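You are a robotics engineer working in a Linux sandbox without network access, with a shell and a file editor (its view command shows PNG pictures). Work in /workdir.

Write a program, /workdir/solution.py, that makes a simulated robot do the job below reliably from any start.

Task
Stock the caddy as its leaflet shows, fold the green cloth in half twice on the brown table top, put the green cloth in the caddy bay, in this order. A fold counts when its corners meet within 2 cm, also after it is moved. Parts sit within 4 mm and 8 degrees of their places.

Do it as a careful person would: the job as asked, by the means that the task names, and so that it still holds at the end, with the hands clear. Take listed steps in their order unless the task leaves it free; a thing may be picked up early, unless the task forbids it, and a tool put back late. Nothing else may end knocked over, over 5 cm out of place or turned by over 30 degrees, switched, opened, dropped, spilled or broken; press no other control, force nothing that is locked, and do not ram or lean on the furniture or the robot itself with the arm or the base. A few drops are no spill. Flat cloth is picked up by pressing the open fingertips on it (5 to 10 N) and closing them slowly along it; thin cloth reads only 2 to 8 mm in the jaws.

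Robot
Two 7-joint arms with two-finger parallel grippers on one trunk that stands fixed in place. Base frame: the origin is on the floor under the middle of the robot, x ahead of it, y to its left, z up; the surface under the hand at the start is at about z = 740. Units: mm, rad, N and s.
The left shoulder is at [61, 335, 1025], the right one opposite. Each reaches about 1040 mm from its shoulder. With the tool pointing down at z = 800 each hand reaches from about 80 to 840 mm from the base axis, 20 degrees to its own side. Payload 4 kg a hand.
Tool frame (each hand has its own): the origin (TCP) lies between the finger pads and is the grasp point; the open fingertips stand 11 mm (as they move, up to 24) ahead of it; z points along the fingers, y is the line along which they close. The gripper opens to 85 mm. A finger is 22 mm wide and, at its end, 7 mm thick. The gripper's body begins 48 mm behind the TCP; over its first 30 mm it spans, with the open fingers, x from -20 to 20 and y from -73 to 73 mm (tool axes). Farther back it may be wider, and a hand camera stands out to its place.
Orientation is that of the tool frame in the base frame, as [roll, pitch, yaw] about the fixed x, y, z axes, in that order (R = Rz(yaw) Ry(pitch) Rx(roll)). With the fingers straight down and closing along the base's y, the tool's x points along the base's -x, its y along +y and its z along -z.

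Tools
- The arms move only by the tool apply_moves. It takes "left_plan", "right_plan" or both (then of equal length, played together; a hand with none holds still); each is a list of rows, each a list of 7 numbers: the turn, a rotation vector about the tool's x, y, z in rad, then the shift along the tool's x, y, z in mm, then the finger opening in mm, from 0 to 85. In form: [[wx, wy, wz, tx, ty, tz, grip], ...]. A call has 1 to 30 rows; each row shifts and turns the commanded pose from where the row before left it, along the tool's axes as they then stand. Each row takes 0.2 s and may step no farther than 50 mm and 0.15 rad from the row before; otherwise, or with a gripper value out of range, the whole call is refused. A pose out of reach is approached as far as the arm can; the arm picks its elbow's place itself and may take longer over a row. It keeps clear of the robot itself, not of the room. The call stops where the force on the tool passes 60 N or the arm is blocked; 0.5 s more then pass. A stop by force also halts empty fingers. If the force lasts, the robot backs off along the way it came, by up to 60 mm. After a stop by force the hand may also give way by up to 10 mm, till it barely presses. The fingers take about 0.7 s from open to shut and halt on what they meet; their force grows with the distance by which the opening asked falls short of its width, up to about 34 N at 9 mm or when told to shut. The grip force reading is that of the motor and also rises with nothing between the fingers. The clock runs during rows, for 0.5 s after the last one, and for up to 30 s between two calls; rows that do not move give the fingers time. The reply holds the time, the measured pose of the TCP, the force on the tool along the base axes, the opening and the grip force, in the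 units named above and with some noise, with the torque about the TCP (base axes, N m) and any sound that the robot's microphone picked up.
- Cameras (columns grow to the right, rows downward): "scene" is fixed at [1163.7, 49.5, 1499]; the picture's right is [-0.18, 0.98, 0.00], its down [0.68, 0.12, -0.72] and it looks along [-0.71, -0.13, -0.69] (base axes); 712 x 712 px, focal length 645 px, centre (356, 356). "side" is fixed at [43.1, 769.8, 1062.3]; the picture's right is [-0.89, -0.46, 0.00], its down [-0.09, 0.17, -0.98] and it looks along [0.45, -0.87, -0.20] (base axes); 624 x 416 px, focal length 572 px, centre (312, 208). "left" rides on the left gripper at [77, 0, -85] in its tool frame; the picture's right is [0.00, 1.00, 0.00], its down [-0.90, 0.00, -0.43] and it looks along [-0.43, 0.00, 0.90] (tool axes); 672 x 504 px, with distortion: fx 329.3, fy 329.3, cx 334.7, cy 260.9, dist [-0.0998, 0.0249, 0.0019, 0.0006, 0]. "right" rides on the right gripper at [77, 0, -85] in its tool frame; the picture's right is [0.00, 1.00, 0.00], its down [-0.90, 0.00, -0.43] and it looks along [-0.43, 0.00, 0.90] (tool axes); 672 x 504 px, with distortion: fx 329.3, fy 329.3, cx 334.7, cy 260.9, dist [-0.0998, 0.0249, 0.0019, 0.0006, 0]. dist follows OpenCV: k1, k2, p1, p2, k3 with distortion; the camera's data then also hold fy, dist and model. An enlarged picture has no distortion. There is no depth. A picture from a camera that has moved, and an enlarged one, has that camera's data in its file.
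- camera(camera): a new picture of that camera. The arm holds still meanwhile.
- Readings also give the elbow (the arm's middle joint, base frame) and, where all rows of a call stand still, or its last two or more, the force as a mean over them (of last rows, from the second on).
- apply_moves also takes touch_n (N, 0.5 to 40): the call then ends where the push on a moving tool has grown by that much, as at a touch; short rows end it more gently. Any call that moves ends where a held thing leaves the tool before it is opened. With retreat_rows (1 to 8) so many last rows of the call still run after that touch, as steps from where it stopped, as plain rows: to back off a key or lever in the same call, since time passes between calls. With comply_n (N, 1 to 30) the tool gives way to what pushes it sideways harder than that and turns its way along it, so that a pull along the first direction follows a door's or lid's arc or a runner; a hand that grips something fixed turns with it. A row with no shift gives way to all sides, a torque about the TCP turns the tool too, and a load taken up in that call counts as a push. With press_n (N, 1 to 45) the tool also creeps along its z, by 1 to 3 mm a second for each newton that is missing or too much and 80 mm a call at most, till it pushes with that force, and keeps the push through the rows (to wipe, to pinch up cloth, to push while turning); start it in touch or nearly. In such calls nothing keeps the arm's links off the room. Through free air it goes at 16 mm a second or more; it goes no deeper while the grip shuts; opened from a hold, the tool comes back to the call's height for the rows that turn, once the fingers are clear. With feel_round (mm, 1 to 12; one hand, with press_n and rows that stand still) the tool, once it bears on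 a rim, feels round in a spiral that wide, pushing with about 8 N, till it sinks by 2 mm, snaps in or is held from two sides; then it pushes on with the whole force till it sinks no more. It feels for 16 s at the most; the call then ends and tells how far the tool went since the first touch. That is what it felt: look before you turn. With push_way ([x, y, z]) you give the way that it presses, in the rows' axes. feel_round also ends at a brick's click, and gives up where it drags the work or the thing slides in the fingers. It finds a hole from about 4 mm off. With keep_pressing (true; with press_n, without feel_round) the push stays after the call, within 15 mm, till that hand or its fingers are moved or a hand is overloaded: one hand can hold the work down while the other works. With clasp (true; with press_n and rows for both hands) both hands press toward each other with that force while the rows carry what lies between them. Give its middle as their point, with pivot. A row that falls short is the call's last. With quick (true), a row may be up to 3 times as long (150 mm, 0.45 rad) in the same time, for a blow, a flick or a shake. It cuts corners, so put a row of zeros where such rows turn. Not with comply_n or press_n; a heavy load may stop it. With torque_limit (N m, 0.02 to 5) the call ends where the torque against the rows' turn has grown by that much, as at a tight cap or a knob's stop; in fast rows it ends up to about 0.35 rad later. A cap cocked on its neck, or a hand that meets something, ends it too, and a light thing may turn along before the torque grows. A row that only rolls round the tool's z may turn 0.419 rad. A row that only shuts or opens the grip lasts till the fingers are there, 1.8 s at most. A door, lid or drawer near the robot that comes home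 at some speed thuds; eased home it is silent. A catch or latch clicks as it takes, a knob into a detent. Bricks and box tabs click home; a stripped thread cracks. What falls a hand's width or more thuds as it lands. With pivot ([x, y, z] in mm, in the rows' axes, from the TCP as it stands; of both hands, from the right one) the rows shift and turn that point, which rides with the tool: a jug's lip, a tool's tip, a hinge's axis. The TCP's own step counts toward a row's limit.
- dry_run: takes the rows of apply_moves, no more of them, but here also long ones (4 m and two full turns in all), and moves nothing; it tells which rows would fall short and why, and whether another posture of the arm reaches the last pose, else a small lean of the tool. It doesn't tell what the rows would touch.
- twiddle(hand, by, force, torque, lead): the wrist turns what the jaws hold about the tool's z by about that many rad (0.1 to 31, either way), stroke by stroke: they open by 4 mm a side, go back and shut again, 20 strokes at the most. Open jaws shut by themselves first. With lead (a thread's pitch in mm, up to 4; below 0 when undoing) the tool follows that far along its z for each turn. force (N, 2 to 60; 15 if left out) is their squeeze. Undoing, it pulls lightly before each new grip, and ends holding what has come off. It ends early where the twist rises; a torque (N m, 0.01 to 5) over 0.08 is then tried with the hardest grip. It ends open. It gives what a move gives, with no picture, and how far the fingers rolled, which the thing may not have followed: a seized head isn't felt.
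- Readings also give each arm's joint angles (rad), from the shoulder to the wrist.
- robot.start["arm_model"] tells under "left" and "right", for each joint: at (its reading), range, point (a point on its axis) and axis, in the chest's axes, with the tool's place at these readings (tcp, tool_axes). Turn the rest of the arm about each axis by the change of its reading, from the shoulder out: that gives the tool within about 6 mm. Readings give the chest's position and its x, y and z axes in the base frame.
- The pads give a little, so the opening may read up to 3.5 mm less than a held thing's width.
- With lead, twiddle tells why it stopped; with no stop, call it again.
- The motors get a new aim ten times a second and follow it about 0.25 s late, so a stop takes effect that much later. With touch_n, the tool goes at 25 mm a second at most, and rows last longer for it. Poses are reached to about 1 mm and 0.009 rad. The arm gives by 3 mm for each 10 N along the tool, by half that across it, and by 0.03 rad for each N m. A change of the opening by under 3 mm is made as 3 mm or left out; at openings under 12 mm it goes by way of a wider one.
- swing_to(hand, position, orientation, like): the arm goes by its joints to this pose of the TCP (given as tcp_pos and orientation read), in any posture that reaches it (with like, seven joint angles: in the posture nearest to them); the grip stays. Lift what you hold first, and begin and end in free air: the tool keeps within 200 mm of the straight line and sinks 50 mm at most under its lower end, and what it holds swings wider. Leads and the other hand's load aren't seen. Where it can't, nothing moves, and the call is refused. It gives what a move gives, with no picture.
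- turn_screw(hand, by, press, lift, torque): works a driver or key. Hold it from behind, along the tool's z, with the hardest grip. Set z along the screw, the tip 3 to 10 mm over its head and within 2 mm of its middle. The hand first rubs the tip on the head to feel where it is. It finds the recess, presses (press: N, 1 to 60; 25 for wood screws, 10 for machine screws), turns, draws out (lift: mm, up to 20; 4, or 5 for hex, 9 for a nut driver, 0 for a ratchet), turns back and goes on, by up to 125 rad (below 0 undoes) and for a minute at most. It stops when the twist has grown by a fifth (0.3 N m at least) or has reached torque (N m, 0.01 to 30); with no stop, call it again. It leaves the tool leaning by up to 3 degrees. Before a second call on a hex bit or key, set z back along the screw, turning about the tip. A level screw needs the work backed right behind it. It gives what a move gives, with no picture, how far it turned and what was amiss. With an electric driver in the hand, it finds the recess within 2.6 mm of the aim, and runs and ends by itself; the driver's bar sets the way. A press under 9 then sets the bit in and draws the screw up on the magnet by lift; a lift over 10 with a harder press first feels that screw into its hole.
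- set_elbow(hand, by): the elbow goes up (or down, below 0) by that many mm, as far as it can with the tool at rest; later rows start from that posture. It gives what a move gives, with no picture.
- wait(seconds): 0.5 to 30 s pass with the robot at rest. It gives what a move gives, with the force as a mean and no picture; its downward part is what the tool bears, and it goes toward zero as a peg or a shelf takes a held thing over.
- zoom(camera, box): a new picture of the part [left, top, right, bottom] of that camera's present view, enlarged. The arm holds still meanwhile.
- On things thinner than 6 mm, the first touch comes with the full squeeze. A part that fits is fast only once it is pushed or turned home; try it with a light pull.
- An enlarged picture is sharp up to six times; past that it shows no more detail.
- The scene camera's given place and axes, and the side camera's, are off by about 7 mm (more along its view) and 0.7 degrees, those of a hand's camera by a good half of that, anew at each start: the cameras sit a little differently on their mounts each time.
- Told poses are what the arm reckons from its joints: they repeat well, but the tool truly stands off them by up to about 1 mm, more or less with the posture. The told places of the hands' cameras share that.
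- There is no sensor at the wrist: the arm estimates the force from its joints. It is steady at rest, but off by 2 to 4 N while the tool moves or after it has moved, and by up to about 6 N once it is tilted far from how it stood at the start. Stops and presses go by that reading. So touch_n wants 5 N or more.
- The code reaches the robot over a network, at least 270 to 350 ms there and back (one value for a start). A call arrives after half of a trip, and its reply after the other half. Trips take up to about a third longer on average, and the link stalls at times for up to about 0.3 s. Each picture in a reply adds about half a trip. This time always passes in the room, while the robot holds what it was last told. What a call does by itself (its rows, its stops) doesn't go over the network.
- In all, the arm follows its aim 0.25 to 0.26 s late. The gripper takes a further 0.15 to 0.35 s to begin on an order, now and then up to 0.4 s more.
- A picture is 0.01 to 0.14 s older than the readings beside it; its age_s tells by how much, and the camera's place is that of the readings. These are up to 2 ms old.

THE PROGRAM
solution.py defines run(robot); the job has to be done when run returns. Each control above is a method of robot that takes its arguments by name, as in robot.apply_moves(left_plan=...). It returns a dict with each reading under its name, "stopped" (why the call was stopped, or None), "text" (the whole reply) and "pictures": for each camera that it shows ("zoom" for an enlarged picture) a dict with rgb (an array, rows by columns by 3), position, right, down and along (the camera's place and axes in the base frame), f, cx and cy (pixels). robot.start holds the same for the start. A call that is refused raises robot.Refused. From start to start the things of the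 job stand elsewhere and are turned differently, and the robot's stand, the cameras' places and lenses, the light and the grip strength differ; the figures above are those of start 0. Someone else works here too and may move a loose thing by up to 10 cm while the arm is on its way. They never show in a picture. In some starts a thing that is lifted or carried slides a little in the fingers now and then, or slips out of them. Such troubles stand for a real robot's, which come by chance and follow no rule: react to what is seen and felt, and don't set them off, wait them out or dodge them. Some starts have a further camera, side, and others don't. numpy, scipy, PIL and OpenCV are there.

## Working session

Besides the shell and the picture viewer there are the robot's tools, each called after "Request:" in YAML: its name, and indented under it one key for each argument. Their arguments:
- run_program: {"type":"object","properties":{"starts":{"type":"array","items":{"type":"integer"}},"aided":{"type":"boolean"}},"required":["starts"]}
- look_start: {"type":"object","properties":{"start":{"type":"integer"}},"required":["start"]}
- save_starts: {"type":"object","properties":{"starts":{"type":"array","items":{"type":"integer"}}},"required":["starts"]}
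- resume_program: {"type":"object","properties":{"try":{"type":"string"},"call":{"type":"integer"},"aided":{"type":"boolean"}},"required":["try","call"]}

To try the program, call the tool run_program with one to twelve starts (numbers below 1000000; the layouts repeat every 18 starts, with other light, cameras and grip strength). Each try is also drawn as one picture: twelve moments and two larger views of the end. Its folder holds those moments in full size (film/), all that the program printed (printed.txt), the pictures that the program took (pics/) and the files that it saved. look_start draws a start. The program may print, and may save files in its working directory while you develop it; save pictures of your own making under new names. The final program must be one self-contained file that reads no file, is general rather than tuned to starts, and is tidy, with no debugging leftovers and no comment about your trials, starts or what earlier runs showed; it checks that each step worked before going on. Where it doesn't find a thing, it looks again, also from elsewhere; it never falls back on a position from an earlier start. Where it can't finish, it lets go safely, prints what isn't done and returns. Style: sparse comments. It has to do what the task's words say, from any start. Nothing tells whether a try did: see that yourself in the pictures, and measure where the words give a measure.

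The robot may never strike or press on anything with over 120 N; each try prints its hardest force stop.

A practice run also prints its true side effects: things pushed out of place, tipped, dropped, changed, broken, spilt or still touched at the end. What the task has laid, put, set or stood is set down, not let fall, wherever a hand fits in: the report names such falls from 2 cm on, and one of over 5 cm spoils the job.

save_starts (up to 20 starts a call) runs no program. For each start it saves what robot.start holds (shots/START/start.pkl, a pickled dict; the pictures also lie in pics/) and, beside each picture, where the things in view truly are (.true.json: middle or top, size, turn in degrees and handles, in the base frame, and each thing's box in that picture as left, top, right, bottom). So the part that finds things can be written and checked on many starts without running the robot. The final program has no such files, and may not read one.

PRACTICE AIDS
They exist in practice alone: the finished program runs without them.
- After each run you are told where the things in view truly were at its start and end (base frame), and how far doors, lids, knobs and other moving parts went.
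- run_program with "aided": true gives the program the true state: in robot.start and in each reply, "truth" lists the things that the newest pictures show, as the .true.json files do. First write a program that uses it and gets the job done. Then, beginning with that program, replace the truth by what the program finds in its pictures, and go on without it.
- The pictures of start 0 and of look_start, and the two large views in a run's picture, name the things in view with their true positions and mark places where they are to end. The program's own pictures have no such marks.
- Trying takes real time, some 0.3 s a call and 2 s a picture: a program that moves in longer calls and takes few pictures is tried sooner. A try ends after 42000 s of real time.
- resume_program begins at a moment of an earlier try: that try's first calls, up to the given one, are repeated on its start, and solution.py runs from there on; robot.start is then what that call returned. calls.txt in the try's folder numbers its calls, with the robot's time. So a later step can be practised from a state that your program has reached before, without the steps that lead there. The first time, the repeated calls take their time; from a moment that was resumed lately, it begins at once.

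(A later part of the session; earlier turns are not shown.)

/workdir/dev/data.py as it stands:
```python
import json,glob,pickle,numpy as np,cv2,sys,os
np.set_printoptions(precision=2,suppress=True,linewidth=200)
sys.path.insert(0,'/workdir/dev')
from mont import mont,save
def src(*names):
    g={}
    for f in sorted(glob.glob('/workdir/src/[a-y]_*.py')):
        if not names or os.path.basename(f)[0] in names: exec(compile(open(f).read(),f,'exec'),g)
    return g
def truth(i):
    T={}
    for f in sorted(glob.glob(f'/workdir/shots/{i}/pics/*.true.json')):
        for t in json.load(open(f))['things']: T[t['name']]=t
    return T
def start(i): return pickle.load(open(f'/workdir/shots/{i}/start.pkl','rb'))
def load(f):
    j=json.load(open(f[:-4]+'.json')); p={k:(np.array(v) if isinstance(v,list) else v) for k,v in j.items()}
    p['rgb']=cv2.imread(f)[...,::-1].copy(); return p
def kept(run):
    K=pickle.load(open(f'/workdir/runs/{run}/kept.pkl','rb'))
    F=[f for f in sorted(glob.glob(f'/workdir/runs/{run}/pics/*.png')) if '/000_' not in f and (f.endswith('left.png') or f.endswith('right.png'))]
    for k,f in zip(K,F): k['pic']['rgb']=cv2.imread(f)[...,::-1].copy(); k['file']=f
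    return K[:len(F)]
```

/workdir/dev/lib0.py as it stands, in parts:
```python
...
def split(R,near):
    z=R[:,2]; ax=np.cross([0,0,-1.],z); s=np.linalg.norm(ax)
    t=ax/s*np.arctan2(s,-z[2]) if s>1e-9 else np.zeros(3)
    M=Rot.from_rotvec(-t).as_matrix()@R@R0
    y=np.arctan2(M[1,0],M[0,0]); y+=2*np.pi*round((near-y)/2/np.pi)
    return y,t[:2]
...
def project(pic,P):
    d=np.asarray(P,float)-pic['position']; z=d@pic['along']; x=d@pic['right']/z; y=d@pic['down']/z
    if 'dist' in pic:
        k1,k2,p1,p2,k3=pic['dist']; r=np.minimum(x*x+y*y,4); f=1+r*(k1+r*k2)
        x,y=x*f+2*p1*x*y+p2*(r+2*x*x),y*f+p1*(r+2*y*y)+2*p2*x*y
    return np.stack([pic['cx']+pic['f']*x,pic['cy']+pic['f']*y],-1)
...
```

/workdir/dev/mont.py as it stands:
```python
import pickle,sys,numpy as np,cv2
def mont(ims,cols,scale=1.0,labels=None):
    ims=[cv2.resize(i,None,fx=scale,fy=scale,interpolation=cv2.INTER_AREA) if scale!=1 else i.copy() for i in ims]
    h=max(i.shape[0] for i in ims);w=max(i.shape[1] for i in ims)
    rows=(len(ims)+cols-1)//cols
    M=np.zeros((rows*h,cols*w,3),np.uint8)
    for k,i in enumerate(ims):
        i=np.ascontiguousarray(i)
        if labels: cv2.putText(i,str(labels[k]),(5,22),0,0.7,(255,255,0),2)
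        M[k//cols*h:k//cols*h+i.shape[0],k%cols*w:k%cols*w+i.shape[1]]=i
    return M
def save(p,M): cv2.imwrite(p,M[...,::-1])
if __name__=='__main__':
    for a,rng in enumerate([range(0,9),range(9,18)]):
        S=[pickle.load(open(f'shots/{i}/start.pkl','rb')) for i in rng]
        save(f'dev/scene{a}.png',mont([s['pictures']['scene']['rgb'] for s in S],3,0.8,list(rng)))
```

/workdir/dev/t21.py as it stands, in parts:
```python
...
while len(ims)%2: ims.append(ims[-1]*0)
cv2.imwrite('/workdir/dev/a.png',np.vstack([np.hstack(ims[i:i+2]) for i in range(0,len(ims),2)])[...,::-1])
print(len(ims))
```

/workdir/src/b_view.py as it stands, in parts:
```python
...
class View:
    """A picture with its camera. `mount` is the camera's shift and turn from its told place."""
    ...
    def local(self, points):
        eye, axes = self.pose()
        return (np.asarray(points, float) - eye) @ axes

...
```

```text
truly, parts that move: white mailer right inner wall turns from 90 (shut) to 0 (open) degrees: 0 at the start, 0 to 0 on the way, 0 at the end; white mailer right wall top turns from 90 (shut) to 0 (open) degrees: 0 at the start, 0 to 0 on the way, 0 at the end; white mailer front wall turns from 90 (shut) to 0 (open) degrees: 0 at the start, 0 to 0 on the way, 0 at the end; white mailer right front ear turns from 90 (shut) to 0 (open) degrees: -0 at the start, -0 to -0 on the way, -0 at the end; white mailer right outer wall turns from 90 (shut) to 0 (open) degrees: -0 at the start, -0 to -0 on the way, -0 at the end; white mailer back wall turns from 90 (shut) to 0 (open) degrees: -0 at the start, -0 to -0 on the way, -0 at the end; white mailer right back ear turns from 90 (shut) to 0 (open) degrees: 0 at the start, 0 to 0 on the way, 0 at the end; white mailer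 lid turns from 90 (shut) to 0 (open) degrees: -0 at the start, -0 to -0 on the way, -0 at the end

start 349: the program ran to its end; ended at 1183 s after 563 calls; force stops 0; side effects: none; picture: runs/040_start349/film.png
truly, at the start (base frame, mm): blue caddy middle [538.0, -224.0, 773.0], turned -89.0 degrees; filler tub middle [614.0, -35.0, 761.0], turned -85.0 degrees; roller sleeve middle [734.0, -25.0, 778.0], turned 23.0 degrees; stain bottle middle [514.0, -86.0, 773.0], turned -84.0 degrees; green cloth middle [544.0, 197.0, 741.0], its own corners [[389.0, 3.0, 741.0], [694.0, 13.0, 741.0], [690.0, 377.0, 741.0], [386.0, 368.0, 741.0]], 100% lying open; brown table top top [680.0, 325.0, 740.0], turned -90.0 degrees; caddy bay top [573.0, -223.0, 746.0], turned -89.0 degrees; leaflet middle [873.0, 107.0, 873.0], turned -91.0 degrees; white mailer right inner wall middle [490.0, 487.0, 741.0], turned to 0.0 degrees (shut 90.0, open 0.0); white mailer right wall top middle [490.0, 519.0, 741.0], turned to 0.0 degrees (shut 90.0, open 0.0)
truly, at the end (base frame, mm): blue caddy middle [558.0, -221.0, 773.0], turned -100.0 degrees; filler tub middle [559.0, -252.0, 770.0], turned 80.0 degrees; roller sleeve middle [431.0, -204.0, 800.0], turned -64.0 degrees; stain bottle middle [492.0, -290.0, 760.0], turned 80.0 degrees; green cloth middle [544.0, 197.0, 741.0], its own corners [[389.0, 3.0, 741.0], [694.0, 13.0, 741.0], [690.0, 377.0, 741.0], [386.0, 368.0, 741.0]], 100% lying open; brown table top top [680.0, 325.0, 740.0], turned -90.0 degrees; caddy bay top [593.0, -227.0, 746.0], turned -100.0 degrees; white mailer right inner wall middle [490.0, 487.0, 741.0], turned to 0.0 degrees (shut 90.0, open 0.0); white mailer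 right wall top middle [490.0, 519.0, 741.0], turned to 0.0 degrees (shut 90.0, open 0.0); white mailer right back ear middle [574.0, 560.0, 741.0], turned to 0.0 degrees (shut 90.0, open 0.0); white mailer right outer wall middle [490.0, 552.0, 741.0], turned to -0.0 degrees (shut 90.0, open 0.0); white mailer right lid wing middle [661.0, 572.0, 741.0], turned to 0.0 degrees (shut 90.0, open 0.0); white mailer right front ear middle [405.0, 560.0, 741.0], turned to -0.0 degrees (shut 90.0, open 0.0); white mailer back wall middle [576.0, 670.0, 741.0], turned to -0.0 degrees (shut 90.0, open 0.0); white mailer middle [490.0, 670.0, 741.0], turned -90.0 degrees; white mailer lid middle [660.0, 670.0, 741.0], turned to -0.0 degrees (shut 90.0, open 0.0)
truly, parts that move: white mailer right inner wall turns from 90 (shut) to 0 (open) degrees: 0 at the start, 0 to 0 on the way, 0 at the end; white mailer right wall top turns from 90 (shut) to 0 (open) degrees: 0 at the start, 0 to 0 on the way, 0 at the end; white mailer right front ear turns from 90 (shut) to 0 (open) degrees: -0 at the start, -0 to -0 on the way, -0 at the end; white mailer right outer wall turns from 90 (shut) to 0 (open) degrees: -0 at the start, -0 to -0 on the way, -0 at the end; white mailer front wall turns from 90 (shut) to 0 (open) degrees: 0 at the start, 0 to 0 on the way, 0 at the end; white mailer right back ear turns from 90 (shut) to 0 (open) degrees: 0 at the start, 0 to 0 on the way, 0 at the end; white mailer back wall turns from 90 (shut) to 0 (open) degrees: -0 at the start, -0 to -0 on the way, -0 at the end; white mailer right lid wing turns from 90 (shut) to 0 (open) degrees: 0 at the start, 0 to 0 on the way, 0 at the end

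start 350: the program ran to its end; ended at 895 s after 425 calls; force stops 0; side effects: none; picture: runs/040_start350/film.png
truly, at the start (base frame, mm): blue caddy middle [557.0, -333.0, 773.0], turned -90.0 degrees; filler tub middle [455.0, -171.0, 761.0], turned -71.0 degrees; roller sleeve middle [569.0, -161.0, 778.0], turned -18.0 degrees; stain bottle middle [690.0, -114.0, 773.0], turned -45.0 degrees; green cloth middle [534.0, 130.0, 741.0], its own corners [[397.0, -77.0, 741.0], [700.0, -40.0, 741.0], [663.0, 323.0, 741.0], [361.0, 286.0, 741.0]], 100% lying open; brown table top top [680.0, 225.0, 740.0], turned -90.0 degrees; caddy bay top [592.0, -333.0, 746.0], turned -90.0 degrees; white mailer right inner wall middle [490.0, 387.0, 741.0], turned to 0.0 degrees (shut 90.0, open 0.0); white mailer right wall top middle [490.0, 419.0, 741.0], turned to 0.0 degrees (shut 90.0, open 0.0); white mailer right outer wall middle [490.0, 452.0, 741.0], turned to -0.0 degrees (shut 90.0, open 0.0); white mailer right back ear middle [574.0, 460.0, 741.0], turned to 0.0 degrees (shut 90.0, open 0.0); leaflet middle [844.0, -114.0, 873.0], turned -90.0 degrees; white mailer right front ear middle [405.0, 460.0, 741.0], turned to -0.0 degrees (shut 90.0, open 0.0)
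truly, at the end (base frame, mm): blue caddy middle [557.0, -333.0, 773.0], turned -90.0 degrees; filler tub middle [430.0, -277.0, 776.0], turned -132.0 degrees; roller sleeve middle [429.0, -339.0, 800.0], turned 52.0 degrees; stain bottle middle [430.0, -396.0, 779.0], turned -27.0 degrees; green cloth middle [534.0, 130.0, 741.0], its own corners [[397.0, -77.0, 741.0], [700.0, -40.0, 741.0], [663.0, 323.0, 741.0], [361.0, 286.0, 741.0]], 100% lying open; brown table top top [680.0, 225.0, 740.0], turned -90.0 degrees; caddy bay top [592.0, -334.0, 746.0], turned -90.0 degrees; white mailer right back ear middle [574.0, 460.0, 741.0], turned to 0.0 degrees (shut 90.0, open 0.0); white mailer right outer wall middle [490.0, 452.0, 741.0], turned to -0.0 degrees (shut 90.0, open 0.0); white mailer back wall middle [576.0, 570.0, 741.0], turned to -0.0 degrees (shut 90.0, open 0.0); white mailer right wall top middle [490.0, 419.0, 741.0], turned to 0.0 degrees (shut 90.0, open 0.0); white mailer right lid wing middle [661.0, 472.0, 741.0], turned to 0.0 degrees (shut 90.0, open 0.0); white mailer middle [490.0, 570.0, 741.0], turned -90.0 degrees; white mailer right inner wall middle [490.0, 387.0, 741.0], turned to 0.0 degrees (shut 90.0, open 0.0); white mailer lid middle [660.0, 570.0, 741.0], turned to -0.0 degrees (shut 90.0, open 0.0); white mailer right front ear middle [405.0, 460.0, 741.0], turned to -0.0 degrees (shut 90.0, open 0.0)
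truly, parts that move: white mailer right inner wall turns from 90 (shut) to 0 (open) degrees: 0 at the start, 0 to 0 on the way, 0 at the end; white mailer right wall top turns from 90 (shut) to 0 (open) degrees: 0 at the start, 0 to 0 on the way, 0 at the end; white mailer right outer wall turns from 90 (shut) to 0 (open) degrees: -0 at the start, -0 to -0 on the way, -0 at the end; white mailer right back ear turns from 90 (shut) to 0 (open) degrees: 0 at the start, 0 to 0 on the way, 0 at the end; white mailer right front ear turns from 90 (shut) to 0 (open) degrees: -0 at the start, -0 to -0 on the way, -0 at the end; white mailer front wall turns from 90 (shut) to 0 (open) degrees: 0 at the start, 0 to 0 on the way, 0 at the end; white mailer left front ear turns from 90 (shut) to 0 (open) degrees: -0 at the start, -0 to -0 on the way, -0 at the end; white mailer back wall turns from 90 (shut) to 0 (open) degrees: -0 at the start, -0 to -0 on the way, -0 at the end

start 351: the program ran to its end; ended at 662 s after 319 calls; force stops 0; side effects: none; picture: runs/040_start351/film.png
truly, at the start (base frame, mm): blue caddy middle [604.0, -321.0, 773.0], turned -92.0 degrees; filler tub middle [782.0, -122.0, 761.0], turned 38.0 degrees; roller sleeve middle [479.0, -118.0, 778.0], turned 3.0 degrees; stain bottle middle [594.0, -117.0, 773.0], turned 131.0 degrees; green cloth middle [594.0, 123.0, 741.0], its own corners [[485.0, -100.0, 741.0], [780.0, -24.0, 741.0], [697.0, 331.0, 741.0], [402.0, 255.0, 741.0]], 100% lying open; brown table top top [730.0, 225.0, 740.0], turned -90.0 degrees; caddy bay top [639.0, -322.0, 746.0], turned -92.0 degrees; white mailer right inner wall middle [540.0, 387.0, 741.0], turned to 0.0 degrees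 (shut 90.0, open 0.0); white mailer right wall top middle [540.0, 419.0, 741.0], turned to 0.0 degrees (shut 90.0, open 0.0); white mailer right outer wall middle [540.0, 452.0, 741.0], turned to -0.0 degrees (shut 90.0, open 0.0); white mailer right front ear middle [455.0, 460.0, 741.0], turned to -0.0 degrees (shut 90.0, open 0.0)
truly, at the end (base frame, mm): blue caddy middle [603.0, -321.0, 773.0], turned -92.0 degrees; filler tub middle [749.0, -153.0, 761.0], turned -30.0 degrees; roller sleeve middle [474.0, -324.0, 800.0], turned -56.0 degrees; stain bottle middle [473.0, -379.0, 779.0], turned 61.0 degrees; green cloth middle [594.0, 123.0, 741.0], its own corners [[485.0, -100.0, 741.0], [780.0, -24.0, 741.0], [697.0, 331.0, 741.0], [402.0, 255.0, 741.0]], 100% lying open; brown table top top [730.0, 225.0, 740.0], turned -90.0 degrees; caddy bay top [638.0, -322.0, 746.0], turned -92.0 degrees; white mailer right outer wall middle [540.0, 452.0, 741.0], turned to -0.0 degrees (shut 90.0, open 0.0); white mailer right wall top middle [540.0, 419.0, 741.0], turned to 0.0 degrees (shut 90.0, open 0.0); white mailer right back ear middle [624.0, 460.0, 741.0], turned to 0.0 degrees (shut 90.0, open 0.0); white mailer middle [540.0, 570.0, 741.0], turned -90.0 degrees; white mailer right inner wall middle [540.0, 387.0, 741.0], turned to 0.0 degrees (shut 90.0, open 0.0); white mailer right front ear middle [455.0, 460.0, 741.0], turned to -0.0 degrees (shut 90.0, open 0.0); white mailer back wall middle [626.0, 570.0, 741.0], turned to -0.0 degrees (shut 90.0, open 0.0); white mailer front wall middle [454.0, 570.0, 741.0], turned to 0.0 degrees (shut 90.0, open 0.0); white mailer right lid wing middle [711.0, 472.0, 741.0], turned to 0.0 degrees (shut 90.0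, open 0.0)
truly, parts that move: white mailer right inner wall turns from 90 (shut) to 0 (open) degrees: 0 at the start, 0 to 0 on the way, 0 at the end; white mailer right wall top turns from 90 (shut) to 0 (open) degrees: 0 at the start, 0 to 0 on the way, 0 at the end; white mailer right outer wall turns from 90 (shut) to 0 (open) degrees: -0 at the start, -0 to -0 on the way, -0 at the end; white mailer right front ear turns from 90 (shut) to 0 (open) degrees: -0 at the start, -0 to -0 on the way, -0 at the end; white mailer front wall turns from 90 (shut) to 0 (open) degrees: 0 at the start, 0 to 0 on the way, 0 at the end; white mailer left front ear turns from 90 (shut) to 0 (open) degrees: -0 at the start, -0 to -0 on the way, -0 at the end; white mailer right back ear turns from 90 (shut) to 0 (open) degrees: 0 at the start, 0 to 0 on the way, 0 at the end; white mailer back wall turns from 90 (shut) to 0 (open) degrees: -0 at the start, -0 to -0 on the way, -0 at the end

start 352: the program ran to its end; ended at 641 s after 332 calls; force stops 0; side effects: pc stain on the floor; picture: runs/040_start352/film.png
truly, at the start (base frame, mm): blue caddy middle [553.0, -318.0, 773.0], turned -89.0 degrees; filler tub middle [372.0, -129.0, 761.0], turned 5.0 degrees; roller sleeve middle [582.0, -113.0, 778.0], turned -75.0 degrees; stain bottle middle [433.0, -138.0, 773.0], turned -106.0 degrees; green cloth middle [544.0, 156.0, 741.0], its own corners [[371.0, -24.0, 741.0], [676.0, -41.0, 741.0], [705.0, 323.0, 741.0], [400.0, 340.0, 741.0]], 100% lying open; brown table top top [680.0, 225.0, 740.0], turned -90.0 degrees; caddy bay top [588.0, -318.0, 746.0], turned -89.0 degrees; white mailer right inner wall middle [490.0, 387.0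, 741.0], turned to 0.0 degrees (shut 90.0, open 0.0); white mailer right wall top middle [490.0, 419.0, 741.0], turned to 0.0 degrees (shut 90.0, open 0.0); white mailer right outer wall middle [490.0, 452.0, 741.0], turned to -0.0 degrees (shut 90.0, open 0.0); white mailer right back ear middle [574.0, 460.0, 741.0], turned to 0.0 degrees (shut 90.0, open 0.0); leaflet middle [871.0, -110.0, 873.0], turned -82.0 degrees; white mailer right front ear middle [405.0, 460.0, 741.0], turned to -0.0 degrees (shut 90.0, open 0.0)
truly, at the end (base frame, mm): blue caddy middle [553.0, -320.0, 773.0], turned -88.0 degrees; filler tub middle [424.0, -263.0, 767.0], turned 123.0 degrees; roller sleeve middle [425.0, -329.0, 800.0], turned -178.0 degrees; stain bottle middle [331.0, -482.0, 15.0], turned -16.0 degrees; green cloth middle [544.0, 156.0, 741.0], its own corners [[371.0, -24.0, 741.0], [676.0, -41.0, 741.0], [705.0, 323.0, 741.0], [400.0, 340.0, 741.0]], 100% lying open; brown table top top [680.0, 225.0, 740.0], turned -90.0 degrees; caddy bay top [588.0, -319.0, 746.0], turned -88.0 degrees; white mailer right back ear middle [574.0, 460.0, 741.0], turned to 0.0 degrees (shut 90.0, open 0.0); white mailer right outer wall middle [490.0, 452.0, 741.0], turned to -0.0 degrees (shut 90.0, open 0.0); white mailer right wall top middle [490.0, 419.0, 741.0], turned to 0.0 degrees (shut 90.0, open 0.0); white mailer back wall middle [576.0, 570.0, 741.0], turned to -0.0 degrees (shut 90.0, open 0.0); white mailer right lid wing middle [661.0, 472.0, 741.0], turned to 0.0 degrees (shut 90.0, open 0.0); white mailer middle [490.0, 570.0, 741.0], turned -90.0 degrees; white mailer right inner wall middle [490.0, 387.0, 741.0], turned to 0.0 degrees (shut 90.0, open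 0.0); white mailer lid middle [660.0, 570.0, 741.0], turned to -0.0 degrees (shut 90.0, open 0.0); white mailer right front ear middle [405.0, 460.0, 741.0], turned to -0.0 degrees (shut 90.0, open 0.0)
truly, parts that move: white mailer right inner wall turns from 90 (shut) to 0 (open) degrees: 0 at the start, 0 to 0 on the way, 0 at the end; white mailer right wall top turns from 90 (shut) to 0 (open) degrees: 0 at the start, 0 to 0 on the way, 0 at the end; white mailer right outer wall turns from 90 (shut) to 0 (open) degrees: -0 at the start, -0 to -0 on the way, -0 at the end; white mailer right back ear turns from 90 (shut) to 0 (open) degrees: 0 at the start, 0 to 0 on the way, 0 at the end; white mailer right front ear turns from 90 (shut) to 0 (open) degrees: -0 at the start, -0 to -0 on the way, -0 at the end; white mailer front wall turns from 90 (shut) to 0 (open) degrees: 0 at the start, 0 to 0 on the way, 0 at the end; white mailer left front ear turns from 90 (shut) to 0 (open) degrees: -0 at the start, -0 to -0 on the way, -0 at the end; white mailer back wall turns from 90 (shut) to 0 (open) degrees: -0 at the start, -0 to -0 on the way, -0 at the end

start 353: the program ran to its end; ended at 1024 s after 493 calls; force stops 0; side effects: none; picture: runs/040_start353/film.png
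truly, at the start (base frame, mm): blue caddy middle [550.0, -361.0, 773.0], turned -89.0 degrees; filler tub middle [467.0, -206.0, 761.0], turned -88.0 degrees; roller sleeve middle [606.0, -198.0, 778.0], turned -101.0 degrees; stain bottle middle [399.0, -214.0, 773.0], turned 140.0 degrees; green cloth middle [550.0, 95.0, 741.0], its own corners [[423.0, -119.0, 741.0], [724.0, -67.0, 741.0], [670.0, 294.0, 741.0], [369.0, 242.0, 741.0]], 100% lying open; brown table top top [680.0, 175.0, 740.0], turned -90.0 degrees; caddy bay top [585.0, -360.0, 746.0], turned -89.0 degrees; white mailer right inner wall middle [490.0, 337.0, 741.0], turned to 0.0 degrees (shut 90.0, open 0.0)
truly, at the end (base frame, mm): blue caddy middle [552.0, -363.0, 773.0], turned -89.0 degrees; filler tub middle [419.0, -305.0, 776.0], turned -104.0 degrees; roller sleeve middle [424.0, -372.0, 800.0], turned -75.0 degrees; stain bottle middle [498.0, -404.0, 770.0], turned -24.0 degrees; green cloth middle [550.0, 95.0, 741.0], its own corners [[423.0, -119.0, 741.0], [724.0, -67.0, 741.0], [670.0, 294.0, 741.0], [369.0, 242.0, 741.0]], 100% lying open; brown table top top [680.0, 175.0, 740.0], turned -90.0 degrees; caddy bay top [587.0, -362.0, 746.0], turned -89.0 degrees; white mailer back wall middle [576.0, 520.0, 741.0], turned to -0.0 degrees (shut 90.0, open 0.0); white mailer right back ear middle [575.0, 410.0, 741.0], turned to 0.0 degrees (shut 90.0, open 0.0); white mailer middle [490.0, 520.0, 741.0], turned -90.0 degrees; white mailer right outer wall middle [490.0, 402.0, 741.0], turned to -0.0 degrees (shut 90.0, open 0.0); white mailer lid middle [660.0, 520.0, 741.0], turned to -0.0 degrees (shut 90.0, open 0.0); white mailer right lid wing middle [661.0, 421.0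, 741.0], turned to 0.0 degrees (shut 90.0, open 0.0); white mailer right wall top middle [490.0, 369.0, 741.0], turned to 0.0 degrees (shut 90.0, open 0.0); white mailer left back ear middle [575.0, 630.0, 741.0], turned to 0.0 degrees (shut 90.0, open 0.0); white mailer right inner wall middle [490.0, 337.0, 741.0], turned to 0.0 degrees (shut 90.0, open 0.0)
truly, parts that move: white mailer right inner wall turns from 90 (shut) to 0 (open) degrees: 0 at the start, 0 to 0 on the way, 0 at the end; white mailer front wall turns from 90 (shut) to 0 (open) degrees: 0 at the start, 0 to 0 on the way, 0 at the end; white mailer right front ear turns from 90 (shut) to 0 (open) degrees: -0 at the start, -0 to -0 on the way, -0 at the end; white mailer right outer wall turns from 90 (shut) to 0 (open) degrees: -0 at the start, -0 to -0 on the way, -0 at the end; white mailer left front ear turns from 90 (shut) to 0 (open) degrees: -0 at the start, -0 to -0 on the way, -0 at the end; white mailer right wall top turns from 90 (shut) to 0 (open) degrees: 0 at the start, 0 to 0 on the way, 0 at the end; white mailer left outer wall turns from 90 (shut) to 0 (open) degrees: -0 at the start, -0 to -0 on the way, -0 at the end; white mailer back wall turns from 90 (shut) to 0 (open) degrees: -0 at the start, -0 to -0 on the way, -0 at the end
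```

```bash
cd /workdir; for s in $(seq 342 353); do echo == $s; grep -E "LANDED|RESULT|TRIAL" runs/040_start$s/log.txt | grep -v dropped | sed 's/filler tub/T/;s/roller sleeve/S/;s/stain bottle/B/;s/LANDED //;s/RESULT //' | tr -s ' ' | cut -c1-110 | paste - - ; done; ls runs/040_start342/pics | wc -l
```

```text
== 342
T [-131.9 59.5 773. ] tilt 17 pic 11	FAILED T the filler tub could not be seated [-130.2 55. 774. ] 21
S [-128.6 -5.9 800. ] tilt 0 pic 88	ok S 51 0
B [-130.9 -45.9 777. ] tilt 90 pic 101	ok B 411 0
B [-128.2 -62.9 779. ] tilt 0 pic 174	ok B 43 0
B [-77. -43.6 781. ] tilt 29 pic 181	ok B 178 0
== 343
T [-129. 60.4 767. ] tilt 0 pic 8	ok T 36 0
TRIAL T 1 a move was stopped: stopped in row 4 (right hand): the held thing left the tool; the commanded pose 	T [-128.1 64.2 775. ] tilt 30 pic 15
FAILED T the filler tub could not be seated [-128.5 46.4 783. ] 0	S [-127.7 -5.8 800. ] tilt 0 pic 98
ok S 58 0	B [ 9.2 161.1 773. ] tilt 0 pic 105
ok B 124 0	B [-98.5 -14.7 783. ] tilt 77 pic 129
ok B 256 0	B [-126.1 -44. 777. ] tilt 90 pic 177
ok B 220 0	
== 344
T [-133. 58.1 777. ] tilt 54 pic 14	ok T 163 0
T [-131.8 54.4 775. ] tilt 27 pic 37	ok T 154 0
T [-127.6 54.5 776. ] tilt 57 pic 60	ok T 156 0
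T [-34.9 20.1 770. ] tilt 88 pic 83	ok T 185 0
S [-146.8 -158.1 778. ] tilt 0 pic 112	ok S 74 0
B [-131.5 -56.4 786. ] tilt 20 pic 123	ok B 302 0
B [-127.8 -63.8 779. ] tilt 0 pic 168	ok B 48 0
B [-118. -76.7 795. ] tilt 0 pic 175	ok B 65 0
== 345
T [-129. 57.6 774. ] tilt 22 pic 14	ok T 139 0
T [-132.1 61.1 777. ] tilt 54 pic 31	ok T 179 0
T [-38.7 29.7 770. ] tilt 88 pic 61	ok T 149 0
T [-19.1 69.4 770. ] tilt 88 pic 84	ok T 260 0
TRIAL S 0 the roller sleeve is not where it was	S [-230.3 -169.9 778. ] tilt 0 pic 130
ok S 58 0	B [-127.5 -60.9 779. ] tilt 0 pic 141
ok B 37 0	B [ -57.5 -128.9 773. ] tilt 0 pic 148
ok B 69 0	B [-143.8 -92.6 777. ] tilt 90 pic 159
ok B 205 0	
== 346
T [-78.5 83.6 791. ] tilt 0 pic 8	ok T 96 0
T [-87.5 94. 791. ] tilt 0 pic 25	ok T 65 0
T [-131.9 59.6 777. ] tilt 57 pic 37	FAILED T the filler tub could not be seated [-132.1 59.7 776. ] 55
S [-132.5 19.5 779. ] tilt 90 pic 106	ok S 168 0
B [-128.1 -61.3 779. ] tilt 0 pic 138	ok B 62 0
B [-107.4 -48.5 795. ] tilt 0 pic 145	ok B 61 0
B [-121.5 -77.7 777. ] tilt 79 pic 156	ok B 144 0
== 347
T [-44.2 147.3 761. ] tilt 0 pic 8	ok T 60 0
T [-108.3 84.5 788. ] tilt 14 pic 19	ok T 84 0
T [-127. 57.5 777. ] tilt 45 pic 34	FAILED T the filler tub could not be seated [-131.1 61. 776. ] 37
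S [-126.7 -6.1 800. ] tilt 0 pic 103	ok S 33 0
B [-142.9 -69.8 776. ] tilt 89 pic 116	ok B 204 0
B [-126.7 -62.1 779. ] tilt 0 pic 147	ok B 38 0
B [-126.8 -62.1 779. ] tilt 0 pic 154	ok B 40 0
== 348
T [-125.8 126.2 761. ] tilt 0 pic 8	ok T 52 0
T [-128.6 75.4 783. ] tilt 0 pic 19	ok T 327 0
FAILED T the filler tub was not found [-590.1 -1.6 24. ] 88	S [-105. 5.2 806. ] tilt 20 pic 100
ok S 146 0	B [ 35. 43.9 779. ] tilt 0 pic 124
ok B 53 0	FAILED B the stain bottle was not found [-201.5 -207.7 15. ] 90
== 349
T [-40.3 60.2 770. ] tilt 88 pic 8	ok T 129 0
T [-129.8 56.7 777. ] tilt 57 pic 31	FAILED T the filler tub could not be seated [-129.1 55.8 777. ] 57
S [-127.6 -6. 800. ] tilt 0 pic 101	ok S 64 0
B [-75.4 -39.6 780. ] tilt 36 pic 111	FAILED B the stain bottle could not be seated [-53.3 -78.6 760. ] 90
== 350
T [-129.3 55.5 777. ] tilt 57 pic 8	FAILED T the filler tub could not be seated [-127.4 56.4 776. ] 58
S [-127.9 -6.2 800. ] tilt 0 pic 77	ok S 50 0
B [-37. -8.5 761. ] tilt 90 pic 90	ok B 192 0
B [-128.3 -61.3 779. ] tilt 0 pic 117	ok B 47 0
TRIAL B 2 a move was stopped: stopped in row 15 (right hand): the held thing left the tool; the commanded pose	B [ 29.2 48.2 761. ] tilt 90 pic 124
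ok B 191 0	
== 351
T [ 64.9 151.3 761. ] tilt 0 pic 8	ok T 52 0
TRIAL T 1 the right hand fell short of a pose	FAILED T the right hand fell short of a pose [164.8 167. 761. ] 0
S [-127.1 61.6 784. ] tilt 0 pic 22	ok S 57 0
B [-139.9 -79. 776. ] tilt 89 pic 39	ok B 198 0
B [-146.8 -74.2 776. ] tilt 89 pic 66	ok B 261 0
B [-126.8 -61.6 779. ] tilt 0 pic 105	ok B 43 0
== 352
TRIAL T 0 the filler tub is not where it was	T [-132.4 230.5 761. ] tilt 0 pic 7
ok T 191 0	T [-127.3 60.5 767. ] tilt 0 pic 44
ok T 31 0	T [-127.1 60.7 767. ] tilt 0 pic 51
ok T 35 0	T [-123.7 62.8 774. ] tilt 18 pic 58
ok T 71 0	S [-22.3 -7.1 763. ] tilt 90 pic 71
ok S 134 0	TRIAL B 0 the stain bottle is not where it was
B [-113.9 186.1 773. ] tilt 0 pic 93	ok B 40 0
FAILED B the stain bottle was not found [-226.1 -154.6 15. ] 90	
== 353
T [-100.8 146.3 761. ] tilt 0 pic 8	ok T 55 0
T [-132.6 60.2 776. ] tilt 57 pic 19	FAILED T the filler tub could not be seated [-132.7 60.2 776. ] 57
S [-21.9 3.2 763. ] tilt 90 pic 86	ok S 162 0
B [-128.1 -62.4 779. ] tilt 0 pic 112	ok B 35 0
B [-59.7 -40. 770. ] tilt 69 pic 119	FAILED B the stain bottle was not found [-55.6 -40.6 770. ] 71
474
```

```bash
cd /workdir; cat > dev/t52.py <<'E'
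from data import *
items=[a.split(':') for a in sys.argv[2:]]
ims=[]; cache={}
g=src('a','b'); View=g['View']
name=dict(T='filler tub',S='roller sleeve',B='stain bottle')
for it in items:
    run=f'{sys.argv[1]}_start{it[0]}'
    if run not in cache: cache[run]=kept(run)
    for n in it[2].split(','):
        k=cache[run][int(n)]; v=View(k['pic'],k['mount']); t=k['truth'][name[it[1]]]
        c=np.array(t['centre']); u=v.project(c); r=75*v.focal[0]/v.local(c)[2]
        M=np.array([[110/r,0,110-u[0]*110/r],[0,110/r,110-u[1]*110/r]])
        im=cv2.warpAffine(k['pic']['rgb'][...,::-1].copy(),M,(220,220),flags=cv2.INTER_CUBIC)
        cv2.putText(im,f'{it[0]}/{n} t{t.get("tilt")}',(3,14),0,0.45,(0,255,255),1); ims.append(im)
while len(ims)%6: ims.append(np.zeros_like(ims[0]))
cv2.imwrite('/workdir/dev/a.png',np.vstack([np.hstack(ims[i:i+6]) for i in range(0,len(ims),6)]))
E
cd dev; python3 t52.py 040 342:T:9,10,11 343:T:13,14,15 346:T:35,36,37 347:T:32,33,34 350:T:6,7,8 353:B:117,118,119 349:B:109,110,111 343:B:127,128,129; cd ..; F='grep -v -E "^    (flat|lean)|spot.*(roller|stain)|^  caddy|^STOP.*as much|route|in hand"'; for s in 342 343; do echo == $s; eval $F runs/040_start$s/log.txt | sed -n '/LANDED.*tilt [1-9]/,/RESULT/p' | head -34 | cut -c1-110; done
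```

```text
== 342
LANDED filler tub [-131.9   59.5  773. ] tilt 17 pic 11
  grasp merit 59
   measure 0.53 0.94 filler pic 12 err [-5.6  1.2 -6. ] tilt 17 t 77.8
   measure 0.32 0.85 filler pic 13 err [-5.7  2.  -6. ] tilt 17 t 79.5
grip filler tub 50.8 33.2 tilt 0.0 yaw 2.62
   measure 0.47 0.79 filler pic 14 err [-9.6  1.1 -6. ] tilt 17 t 85.9
   held filler pic 15 err [-5.9 -7.9 -6.3] tilt 17 t 89.9
  caddy [-0.2  1.1  0. ]
  down True [ 0.  -0.9 11. ] [-1.  -0.4  0.7]
  felt [-0.8 -1.6  6.6]
  caddy [1.5 4.  0. ]
   sits 0.20 [-3.1 -3.9  0. ] filler pic 16 err [-0.1 -1.3 -9. ] tilt 37 t 115.9
  caddy [ 0.5 -0.4  0. ]
    flat filler [0. 0. 1.] 0.86 1.86
    flat roller [0. 0. 1.] 0.88 1.26
    flat stain  [0. 0. 1.] 0.83 1.4
   spot [0. 0. 1.] filler pic 19 err [-6.6 -6.5 -9. ] tilt 37 t 129.5
  grasp merit 59
   measure 0.25 0.60 filler pic 20 err [-2.8 -2.3 -9. ] tilt 37 t 135.6
MISHAP the filler tub is not where it was
  caddy [-0.3  0.   0. ]
    flat filler [0. 0. 1.] 0.88 1.88
    flat roller [0. 0. 1.] 0.88 1.21
    flat stain  [0. 0. 1.] 0.83 1.26
   spot [0. 0. 1.] filler pic 24 err [-6.8 -6.5 -9. ] tilt 37 t 149.1
  grasp merit 59
   measure 0.25 0.60 filler pic 25 err [-3.  -2.2 -9. ] tilt 37 t 155.1
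MISHAP the filler tub is not where it was
  caddy [0.1 0.  0. ]
    flat filler [0. 0. 1.] 0.88 1.88
    flat roller [0. 0. 1.] 0.89 1.22
    flat stain  [0. 0. 1.] 0.84 1.24
   spot [0. 0. 1.] filler pic 29 err [-6.4 -6.4 -9. ] tilt 37 t 168.7
  grasp merit 59
== 343
LANDED filler tub [-128.1   64.2  775. ] tilt 30 pic 15
  grasp merit 59
   measure 0.38 0.83 filler pic 16 err [-3.7 10.5 -8. ] tilt 30 t 93.6
   measure 0.37 0.52 filler pic 17 err [-8.2 11.1 -8. ] tilt 30 t 95.3
grip filler tub 52.8 32.7 tilt 0.0 yaw 2.62
   measure 0.51 0.72 filler pic 18 err [-6.1 13.1 -8. ] tilt 25 t 101.0
   held filler pic 19 err [-3.6 13.6 -5.3] tilt 22 t 105.0
  caddy [1.4 1.5 0. ]
  down True [ 0.1  0.2 11.9] [0.4 1.4 0. ]
  felt [ 0.  -2.8  8.2]
  caddy [ 3.3 -1.   0. ]
   sits 0.30 [-4.8 -6.2  0. ] filler pic 20 err [ -4.    7.1 -16. ] tilt 0 t 131.5
  caddy [0.  0.1 0. ]
    flat filler [0. 0. 1.] 0.82 1.72
    flat roller [0. 0. 1.] 0.3 0.63
    flat stain  [0. 0. 1.] 0.84 1.51
   spot [0. 0. 1.] filler pic 23 err [  0.6   1.7 -16. ] tilt 0 t 144.3
  grasp merit 51
   measure 0.47 0.66 filler pic 24 err [ -1.9   3.8 -16. ] tilt 0 t 150.2
   measure 0.30 0.25 filler pic 25 err [ -2.    4.7 -16. ] tilt 0 t 151.9
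MISHAP the filler tub is not where it was
  caddy [0.1 0.1 0. ]
    flat filler [0. 0. 1.] 0.81 1.53
    flat roller [0. 0. 1.] 0.3 0.63
    flat stain  [0. 0. 1.] 0.82 1.48
   spot [0. 0. 1.] filler pic 29 err [  1.1  -1.9 -16. ] tilt 0 t 165.8
  grasp merit 51
   measure 0.37 0.62 filler pic 30 err [ -5.4   1.3 -16. ] tilt 0 t 171.7
   measure 0.27 0.21 filler pic 31 err [ -5.2   1.3 -16. ] tilt 0 t 173.6
MISHAP the filler tub is not where it was
  caddy [-0.   0.1  0. ]
    flat filler [0. 0. 1.] 0.83 1.79
    flat roller [0. 0. 1.] 0.3 0.63
    flat stain  [0. 0. 1.] 0.8 1.46
```

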